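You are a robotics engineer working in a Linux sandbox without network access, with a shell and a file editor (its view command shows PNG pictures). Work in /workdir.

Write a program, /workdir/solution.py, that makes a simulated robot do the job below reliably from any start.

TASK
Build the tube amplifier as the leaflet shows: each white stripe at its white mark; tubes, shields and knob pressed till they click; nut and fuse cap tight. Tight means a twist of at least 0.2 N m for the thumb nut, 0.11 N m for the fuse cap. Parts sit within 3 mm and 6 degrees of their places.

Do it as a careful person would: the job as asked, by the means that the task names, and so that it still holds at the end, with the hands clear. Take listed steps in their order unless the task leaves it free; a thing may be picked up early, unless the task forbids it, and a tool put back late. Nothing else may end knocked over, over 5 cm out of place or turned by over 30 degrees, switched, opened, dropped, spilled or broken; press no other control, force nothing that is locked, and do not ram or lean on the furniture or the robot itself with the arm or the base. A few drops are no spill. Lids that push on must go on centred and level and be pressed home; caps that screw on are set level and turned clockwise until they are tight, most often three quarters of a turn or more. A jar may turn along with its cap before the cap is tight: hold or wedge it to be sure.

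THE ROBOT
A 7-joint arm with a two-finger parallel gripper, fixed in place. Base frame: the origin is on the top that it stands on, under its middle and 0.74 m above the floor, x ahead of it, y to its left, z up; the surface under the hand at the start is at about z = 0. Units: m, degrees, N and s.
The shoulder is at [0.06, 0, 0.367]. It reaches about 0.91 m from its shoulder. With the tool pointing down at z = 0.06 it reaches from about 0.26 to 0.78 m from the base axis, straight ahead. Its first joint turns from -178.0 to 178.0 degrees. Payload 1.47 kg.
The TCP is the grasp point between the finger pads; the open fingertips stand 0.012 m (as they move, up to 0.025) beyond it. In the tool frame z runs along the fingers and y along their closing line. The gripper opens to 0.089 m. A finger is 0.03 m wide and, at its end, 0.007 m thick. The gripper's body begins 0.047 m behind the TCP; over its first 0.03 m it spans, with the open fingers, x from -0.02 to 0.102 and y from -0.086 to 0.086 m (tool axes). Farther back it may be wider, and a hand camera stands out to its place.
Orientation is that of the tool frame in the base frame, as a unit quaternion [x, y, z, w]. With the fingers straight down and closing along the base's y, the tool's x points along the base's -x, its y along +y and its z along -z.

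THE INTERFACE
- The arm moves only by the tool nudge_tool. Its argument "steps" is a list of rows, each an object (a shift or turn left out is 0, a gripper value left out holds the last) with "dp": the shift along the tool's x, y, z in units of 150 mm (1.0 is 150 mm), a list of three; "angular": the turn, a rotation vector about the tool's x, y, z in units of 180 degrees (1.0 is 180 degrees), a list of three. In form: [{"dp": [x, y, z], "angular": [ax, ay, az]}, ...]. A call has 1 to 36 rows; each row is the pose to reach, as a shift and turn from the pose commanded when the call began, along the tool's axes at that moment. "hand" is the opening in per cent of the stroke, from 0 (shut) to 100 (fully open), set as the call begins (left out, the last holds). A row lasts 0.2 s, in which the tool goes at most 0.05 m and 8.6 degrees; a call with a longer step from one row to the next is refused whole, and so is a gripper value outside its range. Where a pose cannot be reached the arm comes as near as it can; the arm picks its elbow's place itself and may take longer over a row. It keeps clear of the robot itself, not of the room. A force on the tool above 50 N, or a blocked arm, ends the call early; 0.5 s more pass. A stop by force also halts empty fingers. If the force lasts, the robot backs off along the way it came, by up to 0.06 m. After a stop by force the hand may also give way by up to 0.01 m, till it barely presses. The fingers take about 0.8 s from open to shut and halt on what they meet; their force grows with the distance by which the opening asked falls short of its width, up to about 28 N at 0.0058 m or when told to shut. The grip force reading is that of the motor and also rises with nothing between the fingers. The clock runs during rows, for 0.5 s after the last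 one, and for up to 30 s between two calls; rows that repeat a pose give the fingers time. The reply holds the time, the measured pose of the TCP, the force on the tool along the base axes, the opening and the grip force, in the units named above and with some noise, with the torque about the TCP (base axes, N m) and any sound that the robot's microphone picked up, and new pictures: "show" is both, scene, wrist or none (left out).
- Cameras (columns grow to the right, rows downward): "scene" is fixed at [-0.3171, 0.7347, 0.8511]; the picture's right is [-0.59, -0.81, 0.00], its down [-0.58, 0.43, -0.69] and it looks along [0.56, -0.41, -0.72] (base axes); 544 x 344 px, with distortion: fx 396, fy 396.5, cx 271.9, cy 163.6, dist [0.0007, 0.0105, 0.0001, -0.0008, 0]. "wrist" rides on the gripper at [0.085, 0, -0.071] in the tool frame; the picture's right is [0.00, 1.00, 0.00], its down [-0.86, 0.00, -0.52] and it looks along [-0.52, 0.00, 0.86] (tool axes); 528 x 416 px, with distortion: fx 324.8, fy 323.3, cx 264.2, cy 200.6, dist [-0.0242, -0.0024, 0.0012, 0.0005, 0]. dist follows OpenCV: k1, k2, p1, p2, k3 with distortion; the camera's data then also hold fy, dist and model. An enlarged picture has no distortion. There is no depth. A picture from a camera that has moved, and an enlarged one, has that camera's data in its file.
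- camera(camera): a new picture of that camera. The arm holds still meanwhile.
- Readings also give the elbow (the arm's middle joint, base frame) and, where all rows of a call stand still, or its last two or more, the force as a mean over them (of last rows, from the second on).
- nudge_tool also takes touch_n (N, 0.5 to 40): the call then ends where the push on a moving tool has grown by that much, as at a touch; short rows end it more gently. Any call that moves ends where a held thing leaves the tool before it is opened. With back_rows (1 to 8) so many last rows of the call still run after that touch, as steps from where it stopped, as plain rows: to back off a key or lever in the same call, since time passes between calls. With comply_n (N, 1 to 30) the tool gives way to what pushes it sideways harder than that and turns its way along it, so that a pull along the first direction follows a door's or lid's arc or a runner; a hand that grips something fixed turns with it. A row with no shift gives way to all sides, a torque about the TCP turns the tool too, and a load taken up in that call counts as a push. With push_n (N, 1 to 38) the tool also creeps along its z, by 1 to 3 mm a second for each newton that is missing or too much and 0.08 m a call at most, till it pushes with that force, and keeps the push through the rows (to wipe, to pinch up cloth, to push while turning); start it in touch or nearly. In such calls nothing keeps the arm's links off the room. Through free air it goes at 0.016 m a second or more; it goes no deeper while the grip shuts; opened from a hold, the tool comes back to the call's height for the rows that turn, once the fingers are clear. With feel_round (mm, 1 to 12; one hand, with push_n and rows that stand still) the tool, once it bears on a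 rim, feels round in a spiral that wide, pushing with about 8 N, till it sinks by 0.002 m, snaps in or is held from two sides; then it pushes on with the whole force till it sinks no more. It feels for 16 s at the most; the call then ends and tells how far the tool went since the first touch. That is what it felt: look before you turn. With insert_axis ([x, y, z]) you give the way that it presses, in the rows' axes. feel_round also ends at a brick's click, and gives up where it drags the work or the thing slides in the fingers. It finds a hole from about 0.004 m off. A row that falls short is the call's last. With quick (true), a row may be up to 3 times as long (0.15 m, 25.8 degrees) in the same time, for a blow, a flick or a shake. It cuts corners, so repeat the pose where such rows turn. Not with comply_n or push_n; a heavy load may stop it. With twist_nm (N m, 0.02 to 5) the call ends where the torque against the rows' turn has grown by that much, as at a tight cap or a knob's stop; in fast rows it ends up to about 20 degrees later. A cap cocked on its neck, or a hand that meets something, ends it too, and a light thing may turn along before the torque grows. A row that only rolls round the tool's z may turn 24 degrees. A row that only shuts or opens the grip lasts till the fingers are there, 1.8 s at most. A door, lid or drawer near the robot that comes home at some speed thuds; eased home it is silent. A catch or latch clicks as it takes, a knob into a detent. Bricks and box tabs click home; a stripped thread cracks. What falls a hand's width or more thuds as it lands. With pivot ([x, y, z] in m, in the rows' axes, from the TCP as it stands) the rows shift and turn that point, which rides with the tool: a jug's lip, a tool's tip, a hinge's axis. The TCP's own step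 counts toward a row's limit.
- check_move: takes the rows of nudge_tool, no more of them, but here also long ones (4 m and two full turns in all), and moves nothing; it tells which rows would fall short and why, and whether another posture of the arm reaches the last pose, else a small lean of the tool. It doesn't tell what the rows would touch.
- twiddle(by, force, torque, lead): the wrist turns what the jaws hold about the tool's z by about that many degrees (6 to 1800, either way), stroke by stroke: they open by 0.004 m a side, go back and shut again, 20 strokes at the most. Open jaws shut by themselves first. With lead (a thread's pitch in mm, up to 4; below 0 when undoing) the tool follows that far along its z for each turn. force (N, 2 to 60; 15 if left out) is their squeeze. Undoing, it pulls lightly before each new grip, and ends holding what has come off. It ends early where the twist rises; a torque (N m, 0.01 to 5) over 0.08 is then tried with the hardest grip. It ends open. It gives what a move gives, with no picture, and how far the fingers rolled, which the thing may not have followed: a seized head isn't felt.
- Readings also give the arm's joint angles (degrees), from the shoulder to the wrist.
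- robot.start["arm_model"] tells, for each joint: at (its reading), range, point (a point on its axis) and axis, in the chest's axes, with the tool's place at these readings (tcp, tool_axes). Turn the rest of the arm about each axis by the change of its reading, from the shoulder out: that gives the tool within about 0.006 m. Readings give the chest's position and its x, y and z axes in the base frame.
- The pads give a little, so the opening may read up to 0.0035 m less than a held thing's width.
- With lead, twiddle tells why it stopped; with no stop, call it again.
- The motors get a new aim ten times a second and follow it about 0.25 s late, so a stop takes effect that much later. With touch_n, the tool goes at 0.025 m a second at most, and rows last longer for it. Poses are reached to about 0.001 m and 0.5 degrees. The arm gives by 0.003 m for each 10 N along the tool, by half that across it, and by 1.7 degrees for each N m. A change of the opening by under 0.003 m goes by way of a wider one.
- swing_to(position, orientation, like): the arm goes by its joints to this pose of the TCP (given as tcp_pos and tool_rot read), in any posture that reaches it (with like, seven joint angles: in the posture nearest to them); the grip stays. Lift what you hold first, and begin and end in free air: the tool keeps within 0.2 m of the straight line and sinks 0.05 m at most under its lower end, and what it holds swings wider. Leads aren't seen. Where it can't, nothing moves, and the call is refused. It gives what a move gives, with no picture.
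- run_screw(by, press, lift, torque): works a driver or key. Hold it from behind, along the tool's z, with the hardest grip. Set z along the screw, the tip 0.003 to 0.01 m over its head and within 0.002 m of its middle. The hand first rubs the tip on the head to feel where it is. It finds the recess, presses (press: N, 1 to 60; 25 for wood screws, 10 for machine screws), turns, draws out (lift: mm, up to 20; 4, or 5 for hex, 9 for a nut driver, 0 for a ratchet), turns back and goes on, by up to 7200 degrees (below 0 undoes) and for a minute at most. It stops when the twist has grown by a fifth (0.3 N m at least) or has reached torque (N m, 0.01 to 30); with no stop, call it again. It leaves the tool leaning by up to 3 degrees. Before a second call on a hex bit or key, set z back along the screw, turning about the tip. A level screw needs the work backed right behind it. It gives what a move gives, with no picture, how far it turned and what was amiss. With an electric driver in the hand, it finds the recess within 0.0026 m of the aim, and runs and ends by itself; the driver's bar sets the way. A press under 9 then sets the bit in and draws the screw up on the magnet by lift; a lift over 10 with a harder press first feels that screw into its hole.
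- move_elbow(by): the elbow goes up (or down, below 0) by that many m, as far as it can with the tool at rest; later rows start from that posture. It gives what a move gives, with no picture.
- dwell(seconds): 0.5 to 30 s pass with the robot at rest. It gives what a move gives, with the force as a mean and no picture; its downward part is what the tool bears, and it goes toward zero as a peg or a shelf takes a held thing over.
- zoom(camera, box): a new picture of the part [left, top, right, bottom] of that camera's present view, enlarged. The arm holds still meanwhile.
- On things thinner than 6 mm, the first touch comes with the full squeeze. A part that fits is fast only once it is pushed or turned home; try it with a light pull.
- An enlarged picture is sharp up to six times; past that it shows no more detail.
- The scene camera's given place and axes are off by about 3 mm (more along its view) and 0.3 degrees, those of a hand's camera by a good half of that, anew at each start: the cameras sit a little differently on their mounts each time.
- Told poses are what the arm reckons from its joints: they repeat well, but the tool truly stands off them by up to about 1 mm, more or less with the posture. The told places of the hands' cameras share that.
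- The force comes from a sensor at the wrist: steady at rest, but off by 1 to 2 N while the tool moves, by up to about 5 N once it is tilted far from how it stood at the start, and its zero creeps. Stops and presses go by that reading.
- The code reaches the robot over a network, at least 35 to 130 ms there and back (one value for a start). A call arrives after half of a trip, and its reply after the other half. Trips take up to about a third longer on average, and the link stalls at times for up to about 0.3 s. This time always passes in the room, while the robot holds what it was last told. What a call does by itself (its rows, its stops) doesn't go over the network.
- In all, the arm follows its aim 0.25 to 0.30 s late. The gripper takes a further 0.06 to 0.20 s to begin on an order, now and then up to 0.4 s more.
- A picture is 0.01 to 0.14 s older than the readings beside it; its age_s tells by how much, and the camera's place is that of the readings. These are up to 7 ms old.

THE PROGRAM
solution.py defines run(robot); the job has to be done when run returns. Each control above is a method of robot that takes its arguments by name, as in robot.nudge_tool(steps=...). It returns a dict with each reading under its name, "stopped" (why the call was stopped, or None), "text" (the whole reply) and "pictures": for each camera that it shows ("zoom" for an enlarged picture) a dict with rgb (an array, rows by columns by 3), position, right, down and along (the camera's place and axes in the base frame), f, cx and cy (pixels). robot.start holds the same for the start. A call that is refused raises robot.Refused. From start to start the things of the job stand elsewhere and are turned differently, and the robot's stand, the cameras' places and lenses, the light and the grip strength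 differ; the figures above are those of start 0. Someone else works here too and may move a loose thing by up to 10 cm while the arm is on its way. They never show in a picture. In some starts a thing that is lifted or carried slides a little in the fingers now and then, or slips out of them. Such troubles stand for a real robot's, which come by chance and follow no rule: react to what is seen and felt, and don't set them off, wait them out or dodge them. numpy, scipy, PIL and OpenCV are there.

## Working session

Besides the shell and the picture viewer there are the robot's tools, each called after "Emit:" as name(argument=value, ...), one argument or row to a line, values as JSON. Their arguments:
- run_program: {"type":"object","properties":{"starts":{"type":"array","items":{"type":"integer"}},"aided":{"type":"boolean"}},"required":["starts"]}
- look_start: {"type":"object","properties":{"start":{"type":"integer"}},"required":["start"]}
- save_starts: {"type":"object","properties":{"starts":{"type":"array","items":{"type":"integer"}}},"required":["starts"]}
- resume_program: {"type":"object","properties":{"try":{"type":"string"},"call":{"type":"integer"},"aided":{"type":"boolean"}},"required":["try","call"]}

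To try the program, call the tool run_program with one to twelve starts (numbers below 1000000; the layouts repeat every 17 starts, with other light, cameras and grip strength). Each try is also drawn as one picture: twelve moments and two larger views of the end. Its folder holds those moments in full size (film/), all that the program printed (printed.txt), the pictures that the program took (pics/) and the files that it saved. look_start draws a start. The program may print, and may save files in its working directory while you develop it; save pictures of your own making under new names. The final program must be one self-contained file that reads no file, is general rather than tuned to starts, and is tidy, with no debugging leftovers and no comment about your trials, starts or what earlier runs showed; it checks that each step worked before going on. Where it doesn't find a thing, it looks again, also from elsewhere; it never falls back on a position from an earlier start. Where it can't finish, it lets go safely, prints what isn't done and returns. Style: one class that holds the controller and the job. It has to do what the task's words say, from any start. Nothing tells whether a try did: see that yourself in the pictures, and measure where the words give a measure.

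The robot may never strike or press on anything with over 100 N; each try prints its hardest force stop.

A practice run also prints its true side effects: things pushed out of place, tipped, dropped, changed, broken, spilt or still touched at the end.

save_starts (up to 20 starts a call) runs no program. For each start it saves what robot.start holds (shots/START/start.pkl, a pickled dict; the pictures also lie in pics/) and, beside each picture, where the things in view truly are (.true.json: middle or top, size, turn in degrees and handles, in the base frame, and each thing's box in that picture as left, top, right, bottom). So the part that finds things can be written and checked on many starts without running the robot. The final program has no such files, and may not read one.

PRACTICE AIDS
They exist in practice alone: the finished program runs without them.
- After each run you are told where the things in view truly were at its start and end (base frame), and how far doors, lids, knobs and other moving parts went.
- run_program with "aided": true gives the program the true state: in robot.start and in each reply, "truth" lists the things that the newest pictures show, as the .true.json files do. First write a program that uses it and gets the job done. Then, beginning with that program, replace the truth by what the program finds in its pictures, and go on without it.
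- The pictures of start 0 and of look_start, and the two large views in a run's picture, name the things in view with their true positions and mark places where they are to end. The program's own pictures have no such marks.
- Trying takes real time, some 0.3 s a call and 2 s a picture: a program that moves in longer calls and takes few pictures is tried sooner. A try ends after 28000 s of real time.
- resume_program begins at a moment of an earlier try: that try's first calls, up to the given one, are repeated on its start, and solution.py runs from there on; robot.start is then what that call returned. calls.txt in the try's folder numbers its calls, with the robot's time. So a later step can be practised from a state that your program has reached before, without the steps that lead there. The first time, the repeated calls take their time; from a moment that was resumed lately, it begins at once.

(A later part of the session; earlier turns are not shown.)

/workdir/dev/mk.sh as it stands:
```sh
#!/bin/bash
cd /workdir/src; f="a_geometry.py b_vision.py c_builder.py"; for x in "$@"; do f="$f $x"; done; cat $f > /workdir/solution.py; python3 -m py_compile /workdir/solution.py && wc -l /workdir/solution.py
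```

```bash
cd /workdir && sed -n 1,520p src/c_builder.py
```

```text
# ---------------------------------------------------------------- the controller and the job

class AmplifierBuilder:
    """Holds what is known of the table, drives the arm and works through the leaflet."""

    def __init__(self, robot):
        self.robot = robot
        self.chassis = self.table = self.leaflet = None
        self.loose, self.fitted, self.mistaken, self.out_of_reach = [], [], [], []
        self.held = self.grip = None
        self.clicked = False
        self.read(robot.start)
        picture = robot.start['pictures']['wrist']
        self.camera, self.wood = inverse(self.tool) @ told_frame(picture), WOOD
        self.lens = make_view(picture, self.camera, WOOD)

    # ------------------------------------------------------------ the arm

    def read(self, reply):
        self.reply = reply
        self.tool = shift(*reply['tcp_pos'])
        self.tool[:3, :3] = Rotation.from_quat(reply['tool_rot']).as_matrix()
        self.clicked |= any(text.startswith('heard') and 'snap' in text
                            for text in reply['text'].splitlines())
        if self.held and reply['opening'] < .3 * PARTS[self.held.kind].width:
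            self.forget(self.held)
            self.held = None
            raise RuntimeError('it slipped out of the fingers')

    @staticmethod
    def rows(origin, frames):
        return [{'dp': (step[:3, 3] / .15).tolist(),
                 'angular': (rotation_vector(step) / np.pi).tolist()}
                for step in inverse(origin) @ frames]

    @staticmethod
    def pace(path, stride, angle):
        """Frames along the path that lie at most a stride and an angle apart."""
        steps = inverse(path[:-1]) @ path[1:]
        effort = np.maximum(length(steps[:, :3, 3]) / stride,
                            np.degrees(length(rotation_vector(steps))) / angle) + 1e-9
        total = np.r_[0, np.cumsum(effort)]
        places = np.interp(np.linspace(0, total[-1], int(total[-1]) + 2)[1:], total,
                           np.arange(len(path)))
        index = np.minimum(places.astype(int), len(steps) - 1)
        share = (places - index)[:, None]
        return (path[index] @ shift(*(share * steps[index, :3, 3]).T)
                @ spin(share * rotation_vector(steps[index])))

    def follow(self, path, stride=.04, angle=8, **options):
        """Move along a path that begins at the tool. Returns why it stopped, or None."""
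        frames, origin = self.pace(np.asarray(path), stride, angle), path[0]
        for batch in np.array_split(frames, (len(frames) + 35) // 36):
            self.read(self.robot.nudge_tool(steps=self.rows(origin, batch), **options))
            origin = batch[-1]
            if self.reply['stopped']:
                return self.reply['stopped']
        return None

    def move(self, goal, stride=.03, **options):
        return self.follow([self.tool, goal], stride, **options)

    def fingers(self, opening):
        if opening > 0:
            self.held = None
        self.read(self.robot.nudge_tool(steps=[{}], hand=percent(opening)))

    def ask(self, frames):
        """What the arm says about going through these frames from where it is."""
        try:
            return self.robot.check_move(steps=self.rows(self.tool, frames))['text']
        except self.robot.Refused:
            return ''

    def can_follow(self, path):
        frames = self.pace(np.array([self.tool, *path]), .02, 8)
        chosen = np.linspace(0, len(frames) - 1, min(len(frames), 36)).round().astype(int)
        return 'would fall short' not in self.ask(frames[chosen])

    def has_posture(self, tool):
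        answer = self.ask(tool[None])
        return 'would fall short' not in answer or 'another posture of the arm reaches' in answer

    def require_reach(self, tool):
        if not self.can_follow([tool]):
            self.out_of_reach.append(tool)
            raise RuntimeError('the arm does not reach there')

    def swing(self, tool, joints):
        """Go by the joints, which also brings the elbow back up. Returns False if refused."""
        try:
            self.read(self.robot.swing_to(
                position=tool[:3, 3].tolist(), like=joints.tolist(),
                orientation=Rotation.from_matrix(tool[:3, :3]).as_quat().tolist()))
        except self.robot.Refused:
            return False
        if self.reply['stopped']:
            raise RuntimeError('the arm met something')
        return True

    def route(self, start, goal, spheres):
        """The safest short way: up, a swing of the joints, and down. None where there is none."""
        solids = self.surroundings(self.held, margin=.035)
        for _ in range(5):
            ends = risk(np.array([start, goal]), spheres, solids, 12).max()
            if np.isfinite(ends):
                break
            spheres = spheres - [0, 0, 0, .005]
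        ends = min(ends, 40)
        best = Record(cost=np.inf)
        for rise, pull, level in itertools.product((0, .04, .08, .13, .2), (0, .5, 1), (1, 0)):
            effort = 5 * rise + .6 * pull + .1 * (1 - level)
            if effort >= best.cost:
                continue
            tops = []
            for end in (start, goal):
                outward = (end[:3, 3] - SHOULDER) * [1, 1, 0]
                lift = rise + level * (max(start[2, 3], goal[2, 3]) - end[2, 3])
                tops.append(moved(end, lift * UP + pull * (.38 * unit(outward) - outward)))
            joints = np.linspace(*map(joints_for, tops), 41)
            across = np.array([tops[0], *forward(joints[1:-1]), tops[1]])
            path = np.vstack([line(start, tops[0], 10), across, line(tops[1], goal, 10)])
            away = length(path[:, :3, 3] - start[:3, 3]) > .02
            away |= length(path[:, :3, 0] - start[:3, 0]) > .2
            wide = np.abs(joints[0] - joints[-1]).max() > 30
            cost = (effort + 2 * (wide and joints[:, 3].max() > 164)
                    + max(risk(path, spheres, solids, 12)[away].max(initial=0) - ends, 0))
            if cost < best.cost:
                best = Record(cost=cost, across=across, joints=joints, wide=wide)
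        return best if np.isfinite(best.cost) else None

    def travel(self, goal, opening=None):
        """Go to a frame in free air, with the fingers set to `opening` on the way."""
        spheres = self.spheres() if opening is None else np.vstack([self.spheres(),
                                                                    hand_spheres(opening)])
        way = self.route(self.tool, goal, spheres)
        if way is None:
            raise RuntimeError('the way is not free')
        options = {} if opening is None else {'hand': percent(opening)}
        rest = list(way.across)
        if way.wide or abs(self.reply['joint angles'][2]) > 30:
            if options or apart(self.tool, rest[0]) > .005:
                self.move(rest[0], .04, **options)
                options = {}
            chord = line(rest[0], rest[-1], 41)
            for stage in (20, 40) if length((way.across - chord)[:, :3, 3]).max() > .15 else (40,):
                if self.swing(way.across[stage], way.joints[stage]):
                    rest = list(way.across[stage + 1:])
        if rest or apart(self.tool, goal) > .005:
            self.follow([self.tool, *rest, goal], **options)
        if apart(self.tool, goal) > .015:
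            self.out_of_reach.append(goal)
            raise RuntimeError('the arm did not get there')

    # ------------------------------------------------------------ the surroundings

    def surroundings(self, *without, margin=0.):
        """Everything that the arm has to keep clear of, by at least `margin` if it can."""
        solids = STAND + [solid_of(thing) for thing in self.loose + self.fitted
                          if not any(thing is other for other in without)]
        solids += [prism(self.table, *TABLE, -.1, 0, margin=.002),
                   prism(self.table @ shift(x=TABLE[0] / 2 + .51), 1, 3, -1, 2, margin=.025),
                   prism(self.table @ shift(y=TABLE[1] / 2 + .51), 3, 1, -1, 2, margin=.025)]
        solids += chassis_solids(self.chassis)
        if self.leaflet is not None:
            card = self.leaflet @ shift(y=-.094) @ turn('x', -28)
            solids += [prism(card @ shift(y=.01), .42, .02, 0, .3, margin=.02),
                       prism(self.leaflet, .42, .19, 0, .004, margin=.004)]
        return [changed(solid, margin=max(solid.margin, margin)) for solid in solids]

    def covers(self, point):
        """The solids that can hide a thing whose middle is at this point."""
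        return [solid for solid in self.surroundings() if distance(point[None], solid)[0] > 0]

    def spheres(self):
        """The hand as it is now, with what it holds."""
        if self.held:
            return laden_spheres(PARTS[self.held.kind], self.grip)
        return hand_spheres(self.reply['opening'])

    # ------------------------------------------------------------ looking

    def picture(self, point=None, size=None):
        """The hand camera's view: whole, or enlarged to show `size` round a point."""
        if point is None:
            self.read(self.robot.camera(camera='wrist'))
        else:
            lens = self.lens
            pixel, depth = project(lens, apply(inverse(self.tool), [point]))
            half = lens.size / 2 * np.clip(size / depth * lens.focal[0] / lens.size[1], 1 / 6, .99)
            centre = np.clip(pixel[0], half + .1, lens.size - half - .1)
            self.read(self.robot.zoom(camera='wrist', box=np.r_[centre - half, centre + half].tolist()))
        view = make_view(self.reply['pictures']['wrist' if point is None else 'zoom'],
                         self.tool @ self.camera, self.wood)
        if not self.held:
            mask_hand(view, self.tool, self.reply['opening'])
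        return view

    def scene_picture(self):
        picture = self.robot.camera(camera='scene')['pictures']['scene']
        return make_view(picture, told_frame(picture), WOOD)

    def close_up(self, part):
        """An enlarged view of the part, without what other things hide."""
        view = self.picture(middle(part), .7 * PARTS[part.kind].height + .05)
        return mask_solids(view, self.covers(middle(part)))

    def look_at(self, point, reach, slants=(22, 32), side=None, spread=40):
        """Bring the hand camera to a free place from which it sees the point.

        The camera stands `reach` away, toward the heading `side` where one is given.
        """
        yaw, slant, lean = map(np.ravel, np.meshgrid(np.arange(0, 360, 15.), slants,
                                                     (-25, -12, 0, 12, 25, 40)))
        outward = turn('z', heading(point - SHOULDER))
        tools = outward @ turn('y', -lean) @ inverse(outward) @ turn('z', yaw) @ turn('x', 180)
        eyes = point + reach * (turn('z', yaw) @ turn('y', slant))[:, :3, 2]
        tools = moved(tools, eyes - (tools @ self.camera)[:, :3, 3])
        seen = apply(inverse(tools @ self.camera), [point])[:, 0]
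        off_axis = np.degrees(np.arccos(unit(seen)[:, 2]))
        cost = risk(tools, hand_spheres(LOOKING), self.surroundings(margin=.03))
        cost += (off_axis / 20) ** 2 + (lean / 40) ** 2
        cost += np.degrees(length(rotation_vector(inverse(self.tool) @ tools))) / 120
        cost[(off_axis > 26) | (seen[:, 1] > .3 * seen[:, 2])] = np.inf
        if side is not None:
            cost += 3 * (wrap(yaw - side) / spread) ** 2
        covers, attempts = self.covers(point), 0
        for index in np.argsort(cost)[:min(np.isfinite(cost).sum(), 60)]:
            if blocked(point[None], eyes[index], covers)[0] or self.is_banned(tools[index]):
                continue
            try:
                self.travel(tools[index], LOOKING)
                return True
            except RuntimeError:
                attempts += 1
                if attempts == 4:
                    break
        return False

    def sweep(self, places, reach):
        """Views from above that together show each of the places twice, as far as that can be."""
        cells = np.unique(np.round(places / .04), axis=0) * .04 + .02 * UP
        gaps, views, wanted = length(cells[:, None] - cells), [], np.full(len(cells), 2.)
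        while wanted.sum() > .04 * len(cells) and len(views) < 14:
            worth = (gaps < .4 * reach) @ wanted / (1 + length(cells - self.tool[:3, 3]))
            aim = np.argmax(worth * (wanted > 0))
            side = None if wanted[aim] > 1 else heading(self.tool[:3, 0]) + 90
            if self.look_at(cells[aim], reach, (8, 16, 24, 36), side, 120):
                views.append(self.picture())
                wanted -= sees(mask_solids(views[-1], self.surroundings()), cells)
            wanted = np.maximum(wanted - .5 * (gaps[aim] < .07), 0)
        return views

    # ------------------------------------------------------------ finding things

    def survey(self):
        """Find the chassis, the table and the leaflet, true up the hand camera, and take stock."""
        views = [self.scene_picture()]
        self.move(moved(self.tool, (.42 - self.tool[2, 3]) * UP), .04)
        self.chassis, score = find_chassis(views)
        if score < .4:
            self.chassis, score = find_chassis([self.scene_picture(), self.picture()])
        home = turn('z', heading(self.chassis[:3, 3] - SHOULDER)) @ shift(.32, 0, .42)
        home = moved(home @ turn('x', 180), SHOULDER * [1, 1, 0])
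        if not self.swing(home, joints_for(home)):
            self.move(home)
        views += [self.scene_picture(), self.picture()]
        self.chassis, score = follow_chassis(self.chassis, SHAPES['chassis'], views[2:])
        if score < .4:
            self.chassis, score = find_chassis(views[1:])
        self.table = find_table(views, self.chassis)
        self.wood = wood_colour(views[2], self.table)
        self.leaflet, _ = find_leaflet(views[1:], self.table)
        close = self.chassis_views()
        places = self.resting_places()
        places = places[places[:, 2] == 0]
        views = self.sweep(places, .36)
        correction, self.chassis = camera_correction(close + views, self.chassis)
        self.camera = self.camera @ correction
        views = [changed(view, frame=view.frame @ correction, into=inverse(view.frame @ correction))
                 for view in views]
        self.take_stock(views, places, .65, tidy=True)

    def chassis_views(self):
        """Close views of the deck from three sides."""
        spot, views = apply(self.chassis, [(-.05, 0, .063)])[0], []
        for side in (-110, 0, 110):
            if self.look_at(spot, .21, (25,), heading(spot - SHOULDER) + side):
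                views += [self.picture(spot, .16), self.picture()]
        return views

    def check_chassis(self, views):
        """Note where the views show the chassis. Returns how far that lies from where it was."""
        solids = STAND + chassis_solids(self.chassis)[1:] + [solid_of(part) for part in self.fitted]
        if self.held:
            solids.append(solid_of(changed(self.held, frame=self.tool @ self.grip)))
        form = chassis_shape([part.mount for part in self.fitted])
        before = self.chassis
        frame, score = follow_chassis(before, form, [mask_solids(view, solids) for view in views])
        print('chassis', round(score, 2), (inverse(before) @ frame)[:2, 3] * 1000, round(heading((inverse(before) @ frame)[:3, 0]), 2))
        if score > .45:
            for part in self.fitted:
                part.frame = frame @ inverse(before) @ part.frame
            self.chassis = frame
        return apart(before, self.chassis)

    def resting_places(self, centre=SHOULDER, radius=.8):
        """A fine grid of the places round a centre on which something can lie within reach."""
        x, y = np.meshgrid(*(np.arange(-size / 2 + .012, size / 2 - .01, .004) for size in TABLE))
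        places = apply(self.table, np.c_[x.ravel(), y.ravel(), 0 * x.ravel()])
        places = places[(length((places - centre)[:, :2]) < radius)
                        & (length((places - SHOULDER)[:, :2]) < .8)
                        & (distance(places + .08 * UP, UNDER_STAND) > 0)]
        x, y, _ = np.abs(apply(inverse(self.leaflet) , places) - [0, .2, 0]).T
        places = places[(x > .21) | (y > .29)]
        racks = [solid_of(thing) for thing in self.loose if thing.kind in RACKS]
        for solid in racks + chassis_solids(self.chassis)[:1]:
            places[distance(places + .005 * UP, solid) < 0, 2] = 2 * solid.half[2]
        return places

    def missing(self):
        """The kinds of which not all things are known."""
        known = [thing.kind for thing in self.loose + self.fitted]
        return [kind for kind, spec in THINGS.items()
                if known.count(kind) < (len(spec.mounts) if kind in PARTS else 1)]

    def forget(self, thing):
        self.loose = [other for other in self.loose if other is not thing]

    def holes(self, kind):
        """The places in the known racks where a part of this kind can stand."""
        return np.array([apply(rack.frame, [(*hole, spec.floor)])[0] for name, spec in RACKS.items()
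                         for rack in self.loose if rack.kind == name and kind in spec.kinds
                         for hole in spec.holes]).reshape(-1, 3)

    def has_room(self, thing):
        """Whether the thing can be there without running into what is known already."""
        spec = THINGS[thing.kind]
        core = apply(thing.frame, np.outer([.5, .7, .85] if is_upright(thing.frame) else
                                           [.2, .4, .6, .8], spec.height * UP))
        room = min(distance(core, solid).min() for solid in self.surroundings())
        return room > min(spec.width, spec.height) / 4

    def take_stock(self, views, places, least, tidy=False):
        """Add the missing things that the views show with at least this likeness."""
        def worth(thing):
            doubted = sum(other.kind == thing.kind and apart(other.frame, thing.frame) < .008
                          for other in self.mistaken)
            return likeness(thing) - .2 * doubted

        for group in (RACKS, PARTS):
            masked, found = [mask_solids(view, self.surroundings()) for view in views], []
            for kind in [kind for kind in self.missing() if kind in group]:
                for pose in poses_of(kind, tidy):
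                    found += detect(kind, pose, places, masked, 8)
                if len(self.holes(kind)):
                    found += detect(kind, 'standing', self.holes(kind), masked, 4)
            for thing in sorted(found, key=worth, reverse=True):
                if thing.kind in self.missing() and worth(thing) > least and self.has_room(thing):
                    self.loose.append(thing)
            self.found = getattr(self, 'found', []) + found
            del masked

    def search(self, centre):
        """Look round a place, and ever farther from it, until all things are known again."""
        for radius, reach, least in ((.13, .28, .75), (.3, .33, .7), (1.5, .36, .58)):
            places = self.resting_places(centre, radius)
            views = self.sweep(places, reach) if len(places) else []
            for thing in self.loose:
                masked = [mask_solids(view, self.surroundings(thing)) for view in views]
                top = middle(thing) + THINGS[thing.kind].height / 3 * UP
                if (length((top - centre)[:2]) < radius and any(sees(view, [top])[0] for view in masked)
                        and likeness(settle(thing, masked)) < .7):
                    self.forget(thing)
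            if views:
                self.take_stock(views, self.resting_places(centre, radius + .03), least)
            print('search', radius, len(views), self.missing())
            if not self.missing():
                return

    def inspect(self, part):
        """Measure the part from close by. Where it is not there, search and return False."""
        striped = hasattr(PARTS[part.kind], 'mark') and is_upright(part.frame)
        tube = striped and part.kind != 'knob'
        views, side = [], None
        for _ in range(5):
            if self.look_at(middle(part), *((.22, (35, 45)) if tube else (.19, (22, 32))), side):
                views.append(self.close_up(part))
            side = heading(self.tool[:3, 0]) + 130
            if len(views) < 2:
                continue
            fit = settle(part, views)
            print('inspect', part.kind, fit.scores, (fit.frame - part.frame)[:3, 3] * 1000)
            if fit.scores[0] < .2:
                break
            part.frame = fit.frame
            if not striped:
                return True
            yaw, contrast = find_stripe(part, views)
            print('stripe', round(yaw + heading(part.frame[:3, 0]), 1), round(contrast, 2))
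            if contrast > .45:
                part.frame = part.frame @ turn('z', yaw)
                return True
        self.forget(part)
        self.mistaken.append(part)
        self.search(middle(part))
        return False

    def locate(self, kind):
        """A loose part of this kind, measured from close by."""
        def priority(part):
            on_deck = distance(middle(part)[None] * [1, 1, 0], chassis_solids(self.chassis)[0])[0] < .02
            return on_deck, is_upright(part.frame)

        for _ in range(4):
            if not any(thing.kind == kind for thing in self.loose):
                self.search(self.tool[:3, 3])
            part = max((thing for thing in self.loose if thing.kind == kind), key=priority, default=None)
            if part is None:
                break
            if self.inspect(part):
                return part
        raise RuntimeError('it is nowhere to be seen')

    def check_place(self, part):
        """From over the part: note where it is, and return whether it has stayed there."""
        fit = settle(part, [self.close_up(part)])
        print('place', part.kind, fit.scores, (fit.frame - part.frame)[:3, 3] * 1000)
        if fit.scores[0] < .15 or apart(fit.frame, part.frame) > .005:
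            return False
        part.frame = fit.frame
        return True

    def check_grip(self):
        """Note how the held part sits between the pads."""
        part, spec = self.held, PARTS[self.held.kind]
        view = self.picture(apply(self.tool @ self.grip, [spec.height / 2 * UP])[0],
                            .8 * spec.height + .04)
        before = self.grip
        self.grip, score = find_grip(part.kind, self.tool, self.grip, view)
        print('grip', part.kind, round(score, 2), (self.grip - before)[:3, 3] * 1000, np.degrees(rotation_vector(self.grip @ inverse(before))))
        if hasattr(spec, 'mark'):
            yaw, contrast = find_stripe(changed(part, frame=self.tool @ self.grip), [view])
            print('grip stripe', round(yaw, 1), round(contrast, 2))
            if contrast > .5 and abs(yaw) < 25:
                self.grip = self.grip @ turn('z', yaw)

    def check_seat(self, part):
        spec = PARTS[part.kind]
        front = heading(-self.chassis[:3, 1])
        if not self.look_at(middle(part), .2, (25, 35, 45), front if 'tube' in part.kind else None):
            print('NO SEAT VIEW')
            return
        self.check_chassis([self.picture()])
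        view = self.close_up(part)
        target = mount_frame(self.chassis, spec, part.mount)
        frames, scores = refine(SHAPES[part.kind], target[None], [view], [0, 0, .002, 0, 0, 0], (.002, .001, .0005))
        print('seat', part.kind, scores[:, 0], round((frames[0] - target)[2, 3] * 1000, 1), find_stripe(changed(part, frame=frames[0]), [view]) if hasattr(spec, 'mark') else '')

    # ------------------------------------------------------------ planning grasps

    def is_banned(self, tool):
        return any(length(moved(tool, (other - tool)[2, 3] * UP)[:3] - other[:3]).max() < .25
                   and length((tool - other)[:2, 3]) < .02 for other in self.out_of_reach)

    def taking_costs(self, part, solids):
        spec = PARTS[part.kind]
        yaws, grasps, costs = grasp_options(spec, part.frame)
        return yaws, grasps, station_risk(part.frame @ grasps, spec, solids, costs=costs)

    def plans(self, part, targets, mounting):
        """Ways to take the part to one of the target frames, the best first."""
        spec, solids = PARTS[part.kind], self.surroundings(part)
        yaws, grasps, taking = self.taking_costs(part, solids)
        upright = is_upright(targets[0])
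        if upright:
            taking[grasps[..., 2, 2] > .02] = np.inf
        styles = [style for style in np.argsort(taking.min(0))[:14]
                  if np.isfinite(taking[:, style].min())]
        grasps, taking = grasps[:, styles], taking[:, styles]
        if upright and not mounting:
            grasps = turn('z', yaws - yaws[taking.argmin(0)][:, None]).swapaxes(0, 1) @ grasps[
                taking.argmin(0), np.arange(len(styles))]
            taking = np.where(taking == taking.min(0), taking, np.inf)
        repeat = spec.repeat if mounting else 0
        rise = spec.mouth - spec.home + .06 if mounting else HOVER
        needed = np.where(np.isfinite(taking) | (repeat < 360), 0., np.inf)
        placing = np.array([station_risk(target @ grasps, spec, solids, rise, needed)
                            for target in targets])
        if mounting and hasattr(spec, 'tight'):
            placing += stroke_cost(placing[0])
        fits = (yaws[:, None] - yaws) % (repeat or 10) == 0
        costs = np.where(fits[..., None], taking[:, None] + placing[:, None], np.inf)
        while costs.size and np.isfinite(costs.min()):
            which, first, second, style = np.unravel_index(costs.argmin(), costs.shape)
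            yield Record(grasp=grasps[first, style], rise=rise, cost=costs.min(),
                         turn=turn('z', yaws[second] - yaws[first]), target=targets[which])
            alike = [np.abs(wrap(yaws - yaws[index])) < 25 for index in (first, second)]
            costs[which, alike[0][:, None] & alike[1], style] = np.inf

    def choose(self, part, targets, mounting=False, limit=np.inf):
        """The best plan that the arm can follow from where it is, or None."""
        spec = PARTS[part.kind]
        for plan in itertools.islice(self.plans(part, targets, mounting), 25):
            if plan.cost > limit:
                break
            take, place = part.frame @ plan.grasp, plan.target @ plan.turn @ plan.grasp
            over = take @ shift(z=-HOVER), moved(place, plan.rise * UP)
            if (not self.is_banned(take) and not self.is_banned(place)
                    and self.route(self.tool, over[0], hand_spheres(span(spec) + PLAY))
                    and self.route(*over, laden_spheres(spec, inverse(plan.grasp)))
                    and self.has_posture(take) and self.has_posture(place)):
                return plan
        return None

    def free_spots(self, part, count):
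        """Roomy places on the table, within easy reach."""
        ticks = np.arange(-.4, .41, .04)
```

```bash
cd /workdir && sed -n 521,1200p src/c_builder.py; cat src/y_aided.py src/y_dev.py src/z_log.py
```

```text
        spots = apply(self.table, [[x, .8 * y, 0] for x in ticks for y in ticks])
        room = np.min([distance(spots + height * UP, solid) for solid in self.surroundings(part)
                       if solid.margin > .002 for height in (.003, .08)], 0)
        radius = length((spots - SHOULDER)[:, :2])
        worth = np.minimum(room, .13) - np.maximum(np.abs(radius - .42) - .1, 0) / 2
        chosen = []
        while len(chosen) < count and (worth.max() > .05 or not chosen):
            chosen.append(spots[worth.argmax()])
            worth[length(spots - chosen[-1]) < .09] = -1
        return chosen

    # ------------------------------------------------------------ taking and putting down

    def take(self, part, plan):
        """Pick the part up. Returns False, with an empty hand, where it has moved meanwhile."""
        spec = PARTS[part.kind]
        width = span(spec, plan.grasp)
        self.travel(part.frame @ plan.grasp @ shift(z=-HOVER), width + PLAY)
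        if not self.check_place(part):
            return False
        take = part.frame @ plan.grasp
        self.grasp(take, width, spec.height - spec.tips if is_upright(part.frame) else width)
        self.held, self.grip = part, inverse(self.tool) @ part.frame
        self.grip[1, 3] -= apply(self.grip, [inverse(self.grip)[:3, 3] * UP])[0, 1]
        self.lift(part)
        return True

    def lift(self, part):
        """Raise the held part: a little up, aside where something is overhead, and on up."""
        paths, costs, up = [], [], way_out(self.tool)
        for first, aside, angle in itertools.product((.02, .003), (0, .015, .025, .035),
                                                     range(0, 360, 30)):
            step = aside * turn('z', angle)[:3, 0]
            paths.append([first * up, *(step + np.linspace(first, HOVER, 6)[:, None] * up)])
            costs.append(600 * aside + 10 * (first < .02))
        paths = moved(self.tool, np.array(paths))
        solids = [solid for solid in self.surroundings(part)
                  if distance((self.tool @ self.grip)[None, :3, 3] + .003 * UP, solid)[0] > 0]
        path = paths[np.argmin(risk(paths, self.spheres(), solids, 12).clip(max=50).sum(1) + costs)]
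        self.follow([self.tool, *path[:3]], .008)
        self.move(path[-1])

    def grasp(self, tool, width, overlap):
        """Come down round a thing and shut the fingers on it."""
        self.require_reach(tool)
        self.move(tool @ shift(z=-overlap - .015))
        if self.move(tool, .005, touch_n=5) and apart(self.tool, tool) > .003:
            raise RuntimeError('the fingers met something')
        self.fingers(0)
        if not max(width - .0055, .002) < self.reply['opening'] < width + .003:
            self.fingers(width + PLAY)
            self.move(tool @ shift(z=-HOVER), .02)
            raise RuntimeError('the fingers did not close on it')

    def let_go(self):
        """Open the fingers and draw them up and away."""
        self.fingers(self.reply['opening'] + PLAY)
        self.move(moved(self.tool, .07 * way_out(self.tool)), .02)

    def standing_places(self, part):
        """Where the part can be stood: slender parts topple unless they stand in their rack."""
        if part.kind not in ('tall tube', 'fuse'):
            return [shift(*spot) for spot in self.free_spots(part, 5)]
        others = [solid_of(thing) for thing in self.loose
                  if thing.kind in PARTS and thing is not self.held]
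        return [shift(*hole) for hole in self.holes(part.kind)
                if all(distance(hole[None] + .02 * UP, solid)[0] > .02 for solid in others)]

    def put_down(self, target):
        """Set the held part down at this frame, on the table or in a hole of its rack."""
        part = self.held
        rack = next((thing for thing in self.loose if thing.kind in RACKS
                     and distance(target[None, :3, 3] + .002 * UP, solid_of(thing))[0] < 0), None)
        self.travel(moved(target, HOVER * UP) @ inverse(self.grip))
        self.check_grip()
        if rack:
            view = mask_solids(self.picture(), self.surroundings(rack, part)
                               + [solid_of(changed(part, frame=self.tool @ self.grip))])
            fit = settle(rack, [view])
            print('rack', fit.scores, (fit.frame - rack.frame)[:3, 3] * 1000)
            if likeness(fit) > .6:
                target, rack.frame = fit.frame @ inverse(rack.frame) @ target, fit.frame
            self.insert(target, RACKS[rack.kind].height - RACKS[rack.kind].floor, .005)
        else:
            rest = target @ inverse(self.grip)
            self.require_reach(rest)
            self.move(moved(rest, .016 * UP))
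            self.move(moved(rest, .005 * UP))
            self.move(moved(self.tool, -.012 * UP), .0015, touch_n=2.5)
        part.frame = moved(self.tool @ self.grip, -self.height_over(target) * UP)
        self.let_go()

    def set_aside(self, part):
        """Stand the part on a free spot, or else lay it there in a handier way."""
        stood, upright = self.standing_places(part), is_upright(part.frame)
        plan = stood and self.choose(part, stood, limit=np.inf if upright else 14)
        if not plan and not upright:
            rest = resting_frames(part.kind, 'lying')[0]
            rest = moved(rest, middle(changed(part, frame=rest)) * [-1, -1, 0])
            laid = [shift(*spot) @ turn('z', heading(spot - SHOULDER) + angle) @ rest
                    for spot in self.free_spots(part, 2) for angle in (-110, -70, 70, 110)]
            plan = self.choose(part, laid, limit=14)
        if plan and self.take(part, plan):
            self.put_down(plan.target @ plan.turn)
        return bool(plan)

    def make_room(self, part):
        """Set aside the neighbour that is most in the way. Returns whether there was one."""
        def cost_without(thing):
            return self.taking_costs(part, self.surroundings(part, thing))[2].min()

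        near = [thing for thing in self.loose if thing is not part and thing.kind in PARTS
                and length(middle(thing) - middle(part)) < .13]
        worst = min(near, key=cost_without, default=None)
        if worst is None or not cost_without(worst) + 3 < cost_without(None):
            return False
        return not self.inspect(worst) or self.set_aside(worst)

    # ------------------------------------------------------------ mounting

    def height_over(self, target):
        """How far the held part's foot is above the target."""
        return (self.tool @ self.grip)[2, 3] - target[2, 3]

    def insert(self, target, mouth, slack, clicks=False):
        """Lower the held part to within `slack` of the target, feeling for the opening at `mouth`."""
        home = target @ inverse(self.grip)
        self.require_reach(home)
        self.move(moved(home, (mouth + .016) * UP))
        self.move(moved(home, (mouth + .007) * UP))
        self.clicked = False
        self.follow([self.tool, moved(home, (mouth + .002) * UP), moved(home, -.002 * UP)],
                    .002 if mouth < .03 else .004, touch_n=4)
        for push in (8, 12, 16, None):
            print('height', self.held.kind, round(self.height_over(target) * 1000, 1), self.clicked, (self.tool @ self.grip - target)[:2, 3] @ self.chassis[:2, :2] * 1000)
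            if self.height_over(target) < slack and (self.clicked or not clicks):
                return
            if push:
                self.read(self.robot.nudge_tool(steps=[{}] * 3, push_n=push, feel_round=3,
                                                insert_axis=(-UP @ self.tool[:3, :3]).tolist()))
        raise RuntimeError('it does not go in')

    def free_turn(self, part, axis, depth, sense):
        """How far the hand can go round the axis from where it is, down to `depth` lower."""
        yaws = sense * np.arange(0, 361, 5.)
        tools = axis @ turn('z', yaws) @ inverse(axis) @ self.tool
        costs = risk(np.array([tools, moved(tools, -depth * UP)]),
                     hand_spheres(PARTS[part.kind].width + .008), self.surroundings(part)).max(0)
        last = np.argmax(np.r_[costs[1:] > max(5, costs[0] + 1), True])
        while last > 2 and not self.can_follow(moved(tools[:last + 1], -depth * UP)):
            last -= 2
        return yaws[last]

    def roll(self, pivot, degrees, **options):
        """Turn the hand about the upright line through a point that rides with the tool."""
        angles = np.linspace(0, degrees, int(abs(degrees) / 8.4) + 2)[1:]
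        steps = [{'angular': (UP @ self.tool[:3, :3] * angle / 180).tolist()} for angle in angles]
        self.read(self.robot.nudge_tool(steps=steps, pivot=pivot.tolist(), **options))
        return self.reply['stopped']

    def resists_a_pull(self):
        before = self.reply['contact_force'][2]
        self.move(moved(self.tool, .002 * UP))
        pull = before - self.reply['contact_force'][2]
        self.move(moved(self.tool, -.001 * UP))
        return pull > 3

    def is_tight(self, pivot, torque):
        """Whether the held nut or cap resists a little more turning with this torque."""
        for _ in range(3):
            self.roll(pivot, -1.5)
            lever = apply(self.tool, [pivot])[0] - self.tool[:3, 3]
            twist = abs(self.reply['moment'][2] - np.cross(lever, self.reply['contact_force'])[2])
            print('twist', round(twist, 3), self.reply['moment'])
            if twist > 1.1 * torque + .02:
                return True
        return False

    def screw(self, part, target):
        """Turn the held nut or cap clockwise, stroke by stroke, until it is tight."""
        spec = PARTS[part.kind]
        axis, depth = shift(*(self.tool @ self.grip)[:2, 3]), max(self.height_over(target), .001)
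        hand = inverse(axis) @ self.tool
        pivot = apply(inverse(hand), [hand[2, 3] * UP])[0]
        ahead, behind = (self.free_turn(part, axis, depth, sense) for sense in (-1, 1))
        start, turned, share = 0., 0., np.linspace(0, 1, 60)
        while turned < 360 * (depth / spec.pitch + 3):
            stroke = min(start - ahead, 290)
            stopped = self.roll(pivot, -stroke, comply_n=2, twist_nm=1.2 * spec.tight + .03)
            now = heading((self.tool @ inverse(hand))[:3, 0])
            stroke = (start - now + 10) % 360 - 10
            if stopped and self.is_tight(pivot, spec.tight):
                print('tight after', round(turned + stroke))
                return
            if not turned and not self.resists_a_pull():
                raise RuntimeError('it does not catch the thread')
            turned += stroke
            centre = apply(self.tool, [pivot])[0]
            axis = moved(axis, .3 * (centre - axis[:3, 3]) * [1, 1, 0])
            print('stroke', round(start), round(stroke), 'turned', round(turned))
            self.fingers(spec.width + .008)
            angles = start - stroke + share * (behind - start + stroke)
            lower = shift(z=-min(turned / 360 * spec.pitch, depth))
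            self.follow([self.tool, *(axis @ lower @ turn('z', angles[1:]) @ hand)],
                        angle=20, quick=True)
            start = behind
            self.fingers(0)
            if abs(self.reply['opening'] - spec.width) > .004:
                raise RuntimeError('it has come off its thread')
        raise RuntimeError('it does not get tight')

    def fetch(self, kind, mount):
        """Get a part into the hand, in a grip with which it can be mounted. Returns the plan."""
        for limit in (16, 16, 16, 24, 24, 40, np.inf, np.inf):
            part = self.locate(kind)
            target = [mount_frame(self.chassis, PARTS[kind], mount)]
            ready = is_upright(part.frame) or kind in ('fuse', 'shield')
            plan = ready and self.choose(part, target, True, limit)
            remedies = [self.make_room, self.set_aside][::1 if is_upright(part.frame) else -1]
            if not plan and not any(remedy(part) for remedy in remedies):
                plan = ready and self.choose(part, target, True)
                if not plan:
                    break
            if plan and self.take(part, plan):
                return plan
        raise RuntimeError('there is no way to take it')

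    def mount(self, mount, plan):
        """Bring the held part to its mount and press or screw it home."""
        part, spec = self.held, PARTS[self.held.kind]
        target = mount_frame(self.chassis, spec, mount) @ plan.turn
        self.travel(moved(target, plan.rise * UP) @ inverse(self.grip))
        self.check_grip()
        if self.check_chassis([self.picture()]) > .006:
            raise RuntimeError('the chassis has moved')
        target = mount_frame(self.chassis, spec, mount) @ plan.turn
        self.insert(target, spec.mouth - spec.home, getattr(spec, 'thread', 0) + .0025,
                    hasattr(spec, 'clicks'))
        if hasattr(spec, 'tight'):
            self.screw(part, target)
        self.let_go()
        self.forget(part)
        self.fitted.append(changed(part, frame=target, mount=mount))
        self.check_seat(self.fitted[-1])

    def fit(self, kind, mount):
        """Do one step of the leaflet. Returns whether it is done."""
        trouble = None
        for attempt in range(6):
            try:
                if trouble:
                    self.recover(keep=attempt % 2 == 1)
                if not self.held:
                    plan = self.fetch(kind, mount)
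                self.mount(mount, plan)
                return True
            except RuntimeError as error:
                trouble = error
                print(f'{kind}: {trouble}')
        return False

    def draw_chassis_out(self):
        """Where the stand leaves the hand no room, draw the chassis a little away from it."""
        def swung(angle):
            return self.chassis @ shift(-.125) @ turn('z', angle) @ shift(.125)

        def in_the_way(angle):
            before, after = (chassis_solids(frame)[0] for frame in (self.chassis, swung(angle)))
            gaps = [[distance(middle(thing)[None], body)[0] for body in (before, after)]
                    for thing in self.loose]
            return [thing for thing, (first, last) in zip(self.loose, gaps)
                    if last < min(first - .003, .045 if thing.kind != 'holder' else .07)]

        angles = np.arange(0, 12, 2.2)
        costs = [mounting_cost(swung(angle)) + .5 * angle + 5 * (angle > 0)
                 + 3 * len(in_the_way(angle)) for angle in angles]
        print('slide costs', np.round(costs, 1))
        angle = angles[np.argmin(costs)]
        if angle == 0:
            return
        for thing in in_the_way(angle):
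            if thing.kind in PARTS and self.inspect(thing):
                self.set_aside(thing)
        frames = np.array([swung(share * angle) for share in (0, .5, 1)]) @ shift(*STUD)
        _, grasps, costs = grasp_options(TRANSFORMER, frames[0])
        solids = [solid for solid in self.surroundings() if not hasattr(solid, 'transformer')]
        costs = sum(station_risk(frame @ grasps, TRANSFORMER, solids, HOVER, costs)
                    for frame in frames)
        print('drag cost', costs.min())
        if not np.isfinite(costs.min()):
            return
        tools = frames @ grasps[np.unravel_index(costs.argmin(), costs.shape)]
        width = span(TRANSFORMER, inverse(tools[0]) @ frames[0])
        self.travel(moved(tools[0], HOVER * UP), width + PLAY)
        self.grasp(tools[0], width, .04)
        self.follow([tools[0], *moved(tools, .003 * UP)], .003)
        self.move(moved(self.tool, (tools[-1] - self.tool)[2, 3] * UP))
        self.let_go()
        self.chassis = swung(angle)
        self.check_chassis(self.chassis_views())

    def recover(self, keep=False):
        """After trouble: rise, put down what is held unless it is to be kept, and look round."""
        centre = self.tool[:3, 3]
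        self.move(moved(self.tool, max(.22 - centre[2], .02) * UP), .02)
        if self.held and not keep:
            part = self.held
            targets = np.array([place @ turn('z', yaw) for yaw in range(0, 360, 20) for place in
                                self.standing_places(part) or [shift(*self.free_spots(part, 1)[0])]])
            costs = station_risk(targets @ inverse(self.grip), PARTS[part.kind],
                                 self.surroundings(part), HOVER)
            self.put_down(targets[costs.argmin()])
        if not self.held:
            self.check_chassis(self.chassis_views()[1::2])
            self.search(centre)

    def build(self):
        self.survey()
        print('stock', [(t.kind, round(likeness(t), 2)) for t in self.loose], self.missing())
        if self.missing():
            self.search(self.chassis[:3, 3])
        try:
            self.draw_chassis_out()
        except RuntimeError as trouble:
            print(f'chassis: {trouble}')
            self.recover()
        steps = [(kind, mount) for kind, spec in PARTS.items() for mount in spec.mounts]
        while steps and self.fit(*steps[0]):
            steps.pop(0)
        self.move(moved(self.tool, max(.3 - self.tool[2, 3], .02) * UP), .02)
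        print('Not done: ' + ', '.join(kind for kind, _ in steps) if steps else 'All done.')


def run(robot):
    AmplifierBuilder(robot).build()

KIND={'transformer cover':'cover','thumb nut':'thumb nut','fuse block':'block','fuse':'fuse','fuse cap':'fuse cap','amplifier knob':'knob','tall vacuum tube':'tall tube','short vacuum tube':'short tube','tube shield':'shield','tube holder':'holder'}
class Dev(AmplifierBuilder):
    def locate(s,kind):
        s.subject=kind; part=super().locate(kind); print('=====',kind,part.frame[:3,3],'upright' if part.frame[2,2]>.7 else 'lying'); return part
    def choose(s,part,targets,mounting=False,limit=np.inf):
        p=super().choose(part,targets,mounting,limit)
        print('plan', '' if mounting else 'stand' if is_upright(targets[0]) else 'lay', '' if mounting else part.kind, '%.1f/%.0f'%(p.cost,np.degrees(np.arccos(np.clip(-p.grasp[2,2],-1,1)))) if p else None); return p


# ===== development harness =====
import pickle, time
class Logged:
    def __init__(s, robot):
        s.r = robot; s.Refused = robot.Refused; s.start = robot.start; s.n = 0; s.truth = robot.start.get('truth', []); s.pics = []; s.owner = None
    def __getattr__(s, name):
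        def call(**k):
            import inspect
            who = '/'.join([f.function for f in inspect.stack(0)[1:7] if f.function not in ('follow', 'call', 'build', 'run', 'picture', 'close_up', 'fit', 'fetch', '<module>', '_run_code', 'run_path', '_run_module_code', 'move')][:3][::-1])
            s.n += 1
            try: r = getattr(s.r, name)(**k)
            except s.Refused as e:
                print(s.n, who, name, 'REFUSED', str(e)[:200]); raise
            extra = [l[:60 if name != 'check_move' and l.startswith('stopped') else 170] for l in r['text'].split('\n') if l and not l.startswith(('time_s', 'tcp_pos', 'tool_rot', 'contact_force', 'moment', 'opening', 'finger_force', 'joint', 'elbow', 'chest', 'stops so', 'truth', 'mean f', 'pic'))]
            if name in ('camera', 'zoom'):
                s.truth = r.get('truth', []); o = s.owner
                p = list(r['pictures'].values())[0]
                s.pics.append(dict(n=s.n, who=who, pic={a: b for a, b in p.items() if a != 'rgb'}, camera=k['camera'], truth=s.truth, tool=o.tool.copy(), opening=o.reply['opening'], held=o.held and o.held.kind, grip=o.grip, q=o.reply['joint angles'],
                                   subject=getattr(o, 'subject', None), mount=o.camera, state=pickle.dumps(dict(chassis=o.chassis, table=o.table, leaflet=o.leaflet, loose=o.loose, fitted=o.fitted, camera=o.camera, wood=o.wood))))
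                print(s.n, who, name)
            elif name == 'check_move':
                print(s.n, who, 'check', extra)
            else:
                print(s.n, who, len(k.get('steps', [])), {a: (round(b, 2) if isinstance(b, float) else b) for a, b in k.items() if a not in ('steps', 'insert_axis')} or '', 't%.0f' % r['time_s'], 'p', *np.round(np.array(r['tcp_pos']) * 1000, 1), 'F', *r['contact_force'], 'Mz', r['moment'][2], 'o%.1f' % (1000 * r['opening']), 'q', *np.round(r['joint angles']).astype(int), extra or '')
            return r
        return call
    def save(s):
        pickle.dump(s.pics, open('pics.pkl', 'wb'))
def run(robot):
    np.set_printoptions(precision=4, suppress=True, linewidth=200)
    log = Logged(robot)
    b = globals().get('Dev', AmplifierBuilder)(log); log.owner = b
    import contextlib
    try:
        with open('log.txt', 'w') as f, contextlib.redirect_stdout(f): b.build()
    finally:
        print(*[l[:150] for l in open('log.txt') if l.startswith(('All', 'Not', 'search', 'NO ', 'chassis:') + tuple(k + ':' for k in PARTS))][:12], sep='', end='')
        import resource; log.save(); print('cpu', round(time.process_time()), 'MB', resource.getrusage(0).ru_maxrss // 1000, 'calls', log.n, 'pics', len(log.pics), 'robot time', b.reply['time_s'])
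```

```bash
cd /workdir && dev/mk.sh y_aided.py y_dev.py z_log.py
```

```text
1799 /workdir/solution.py
```

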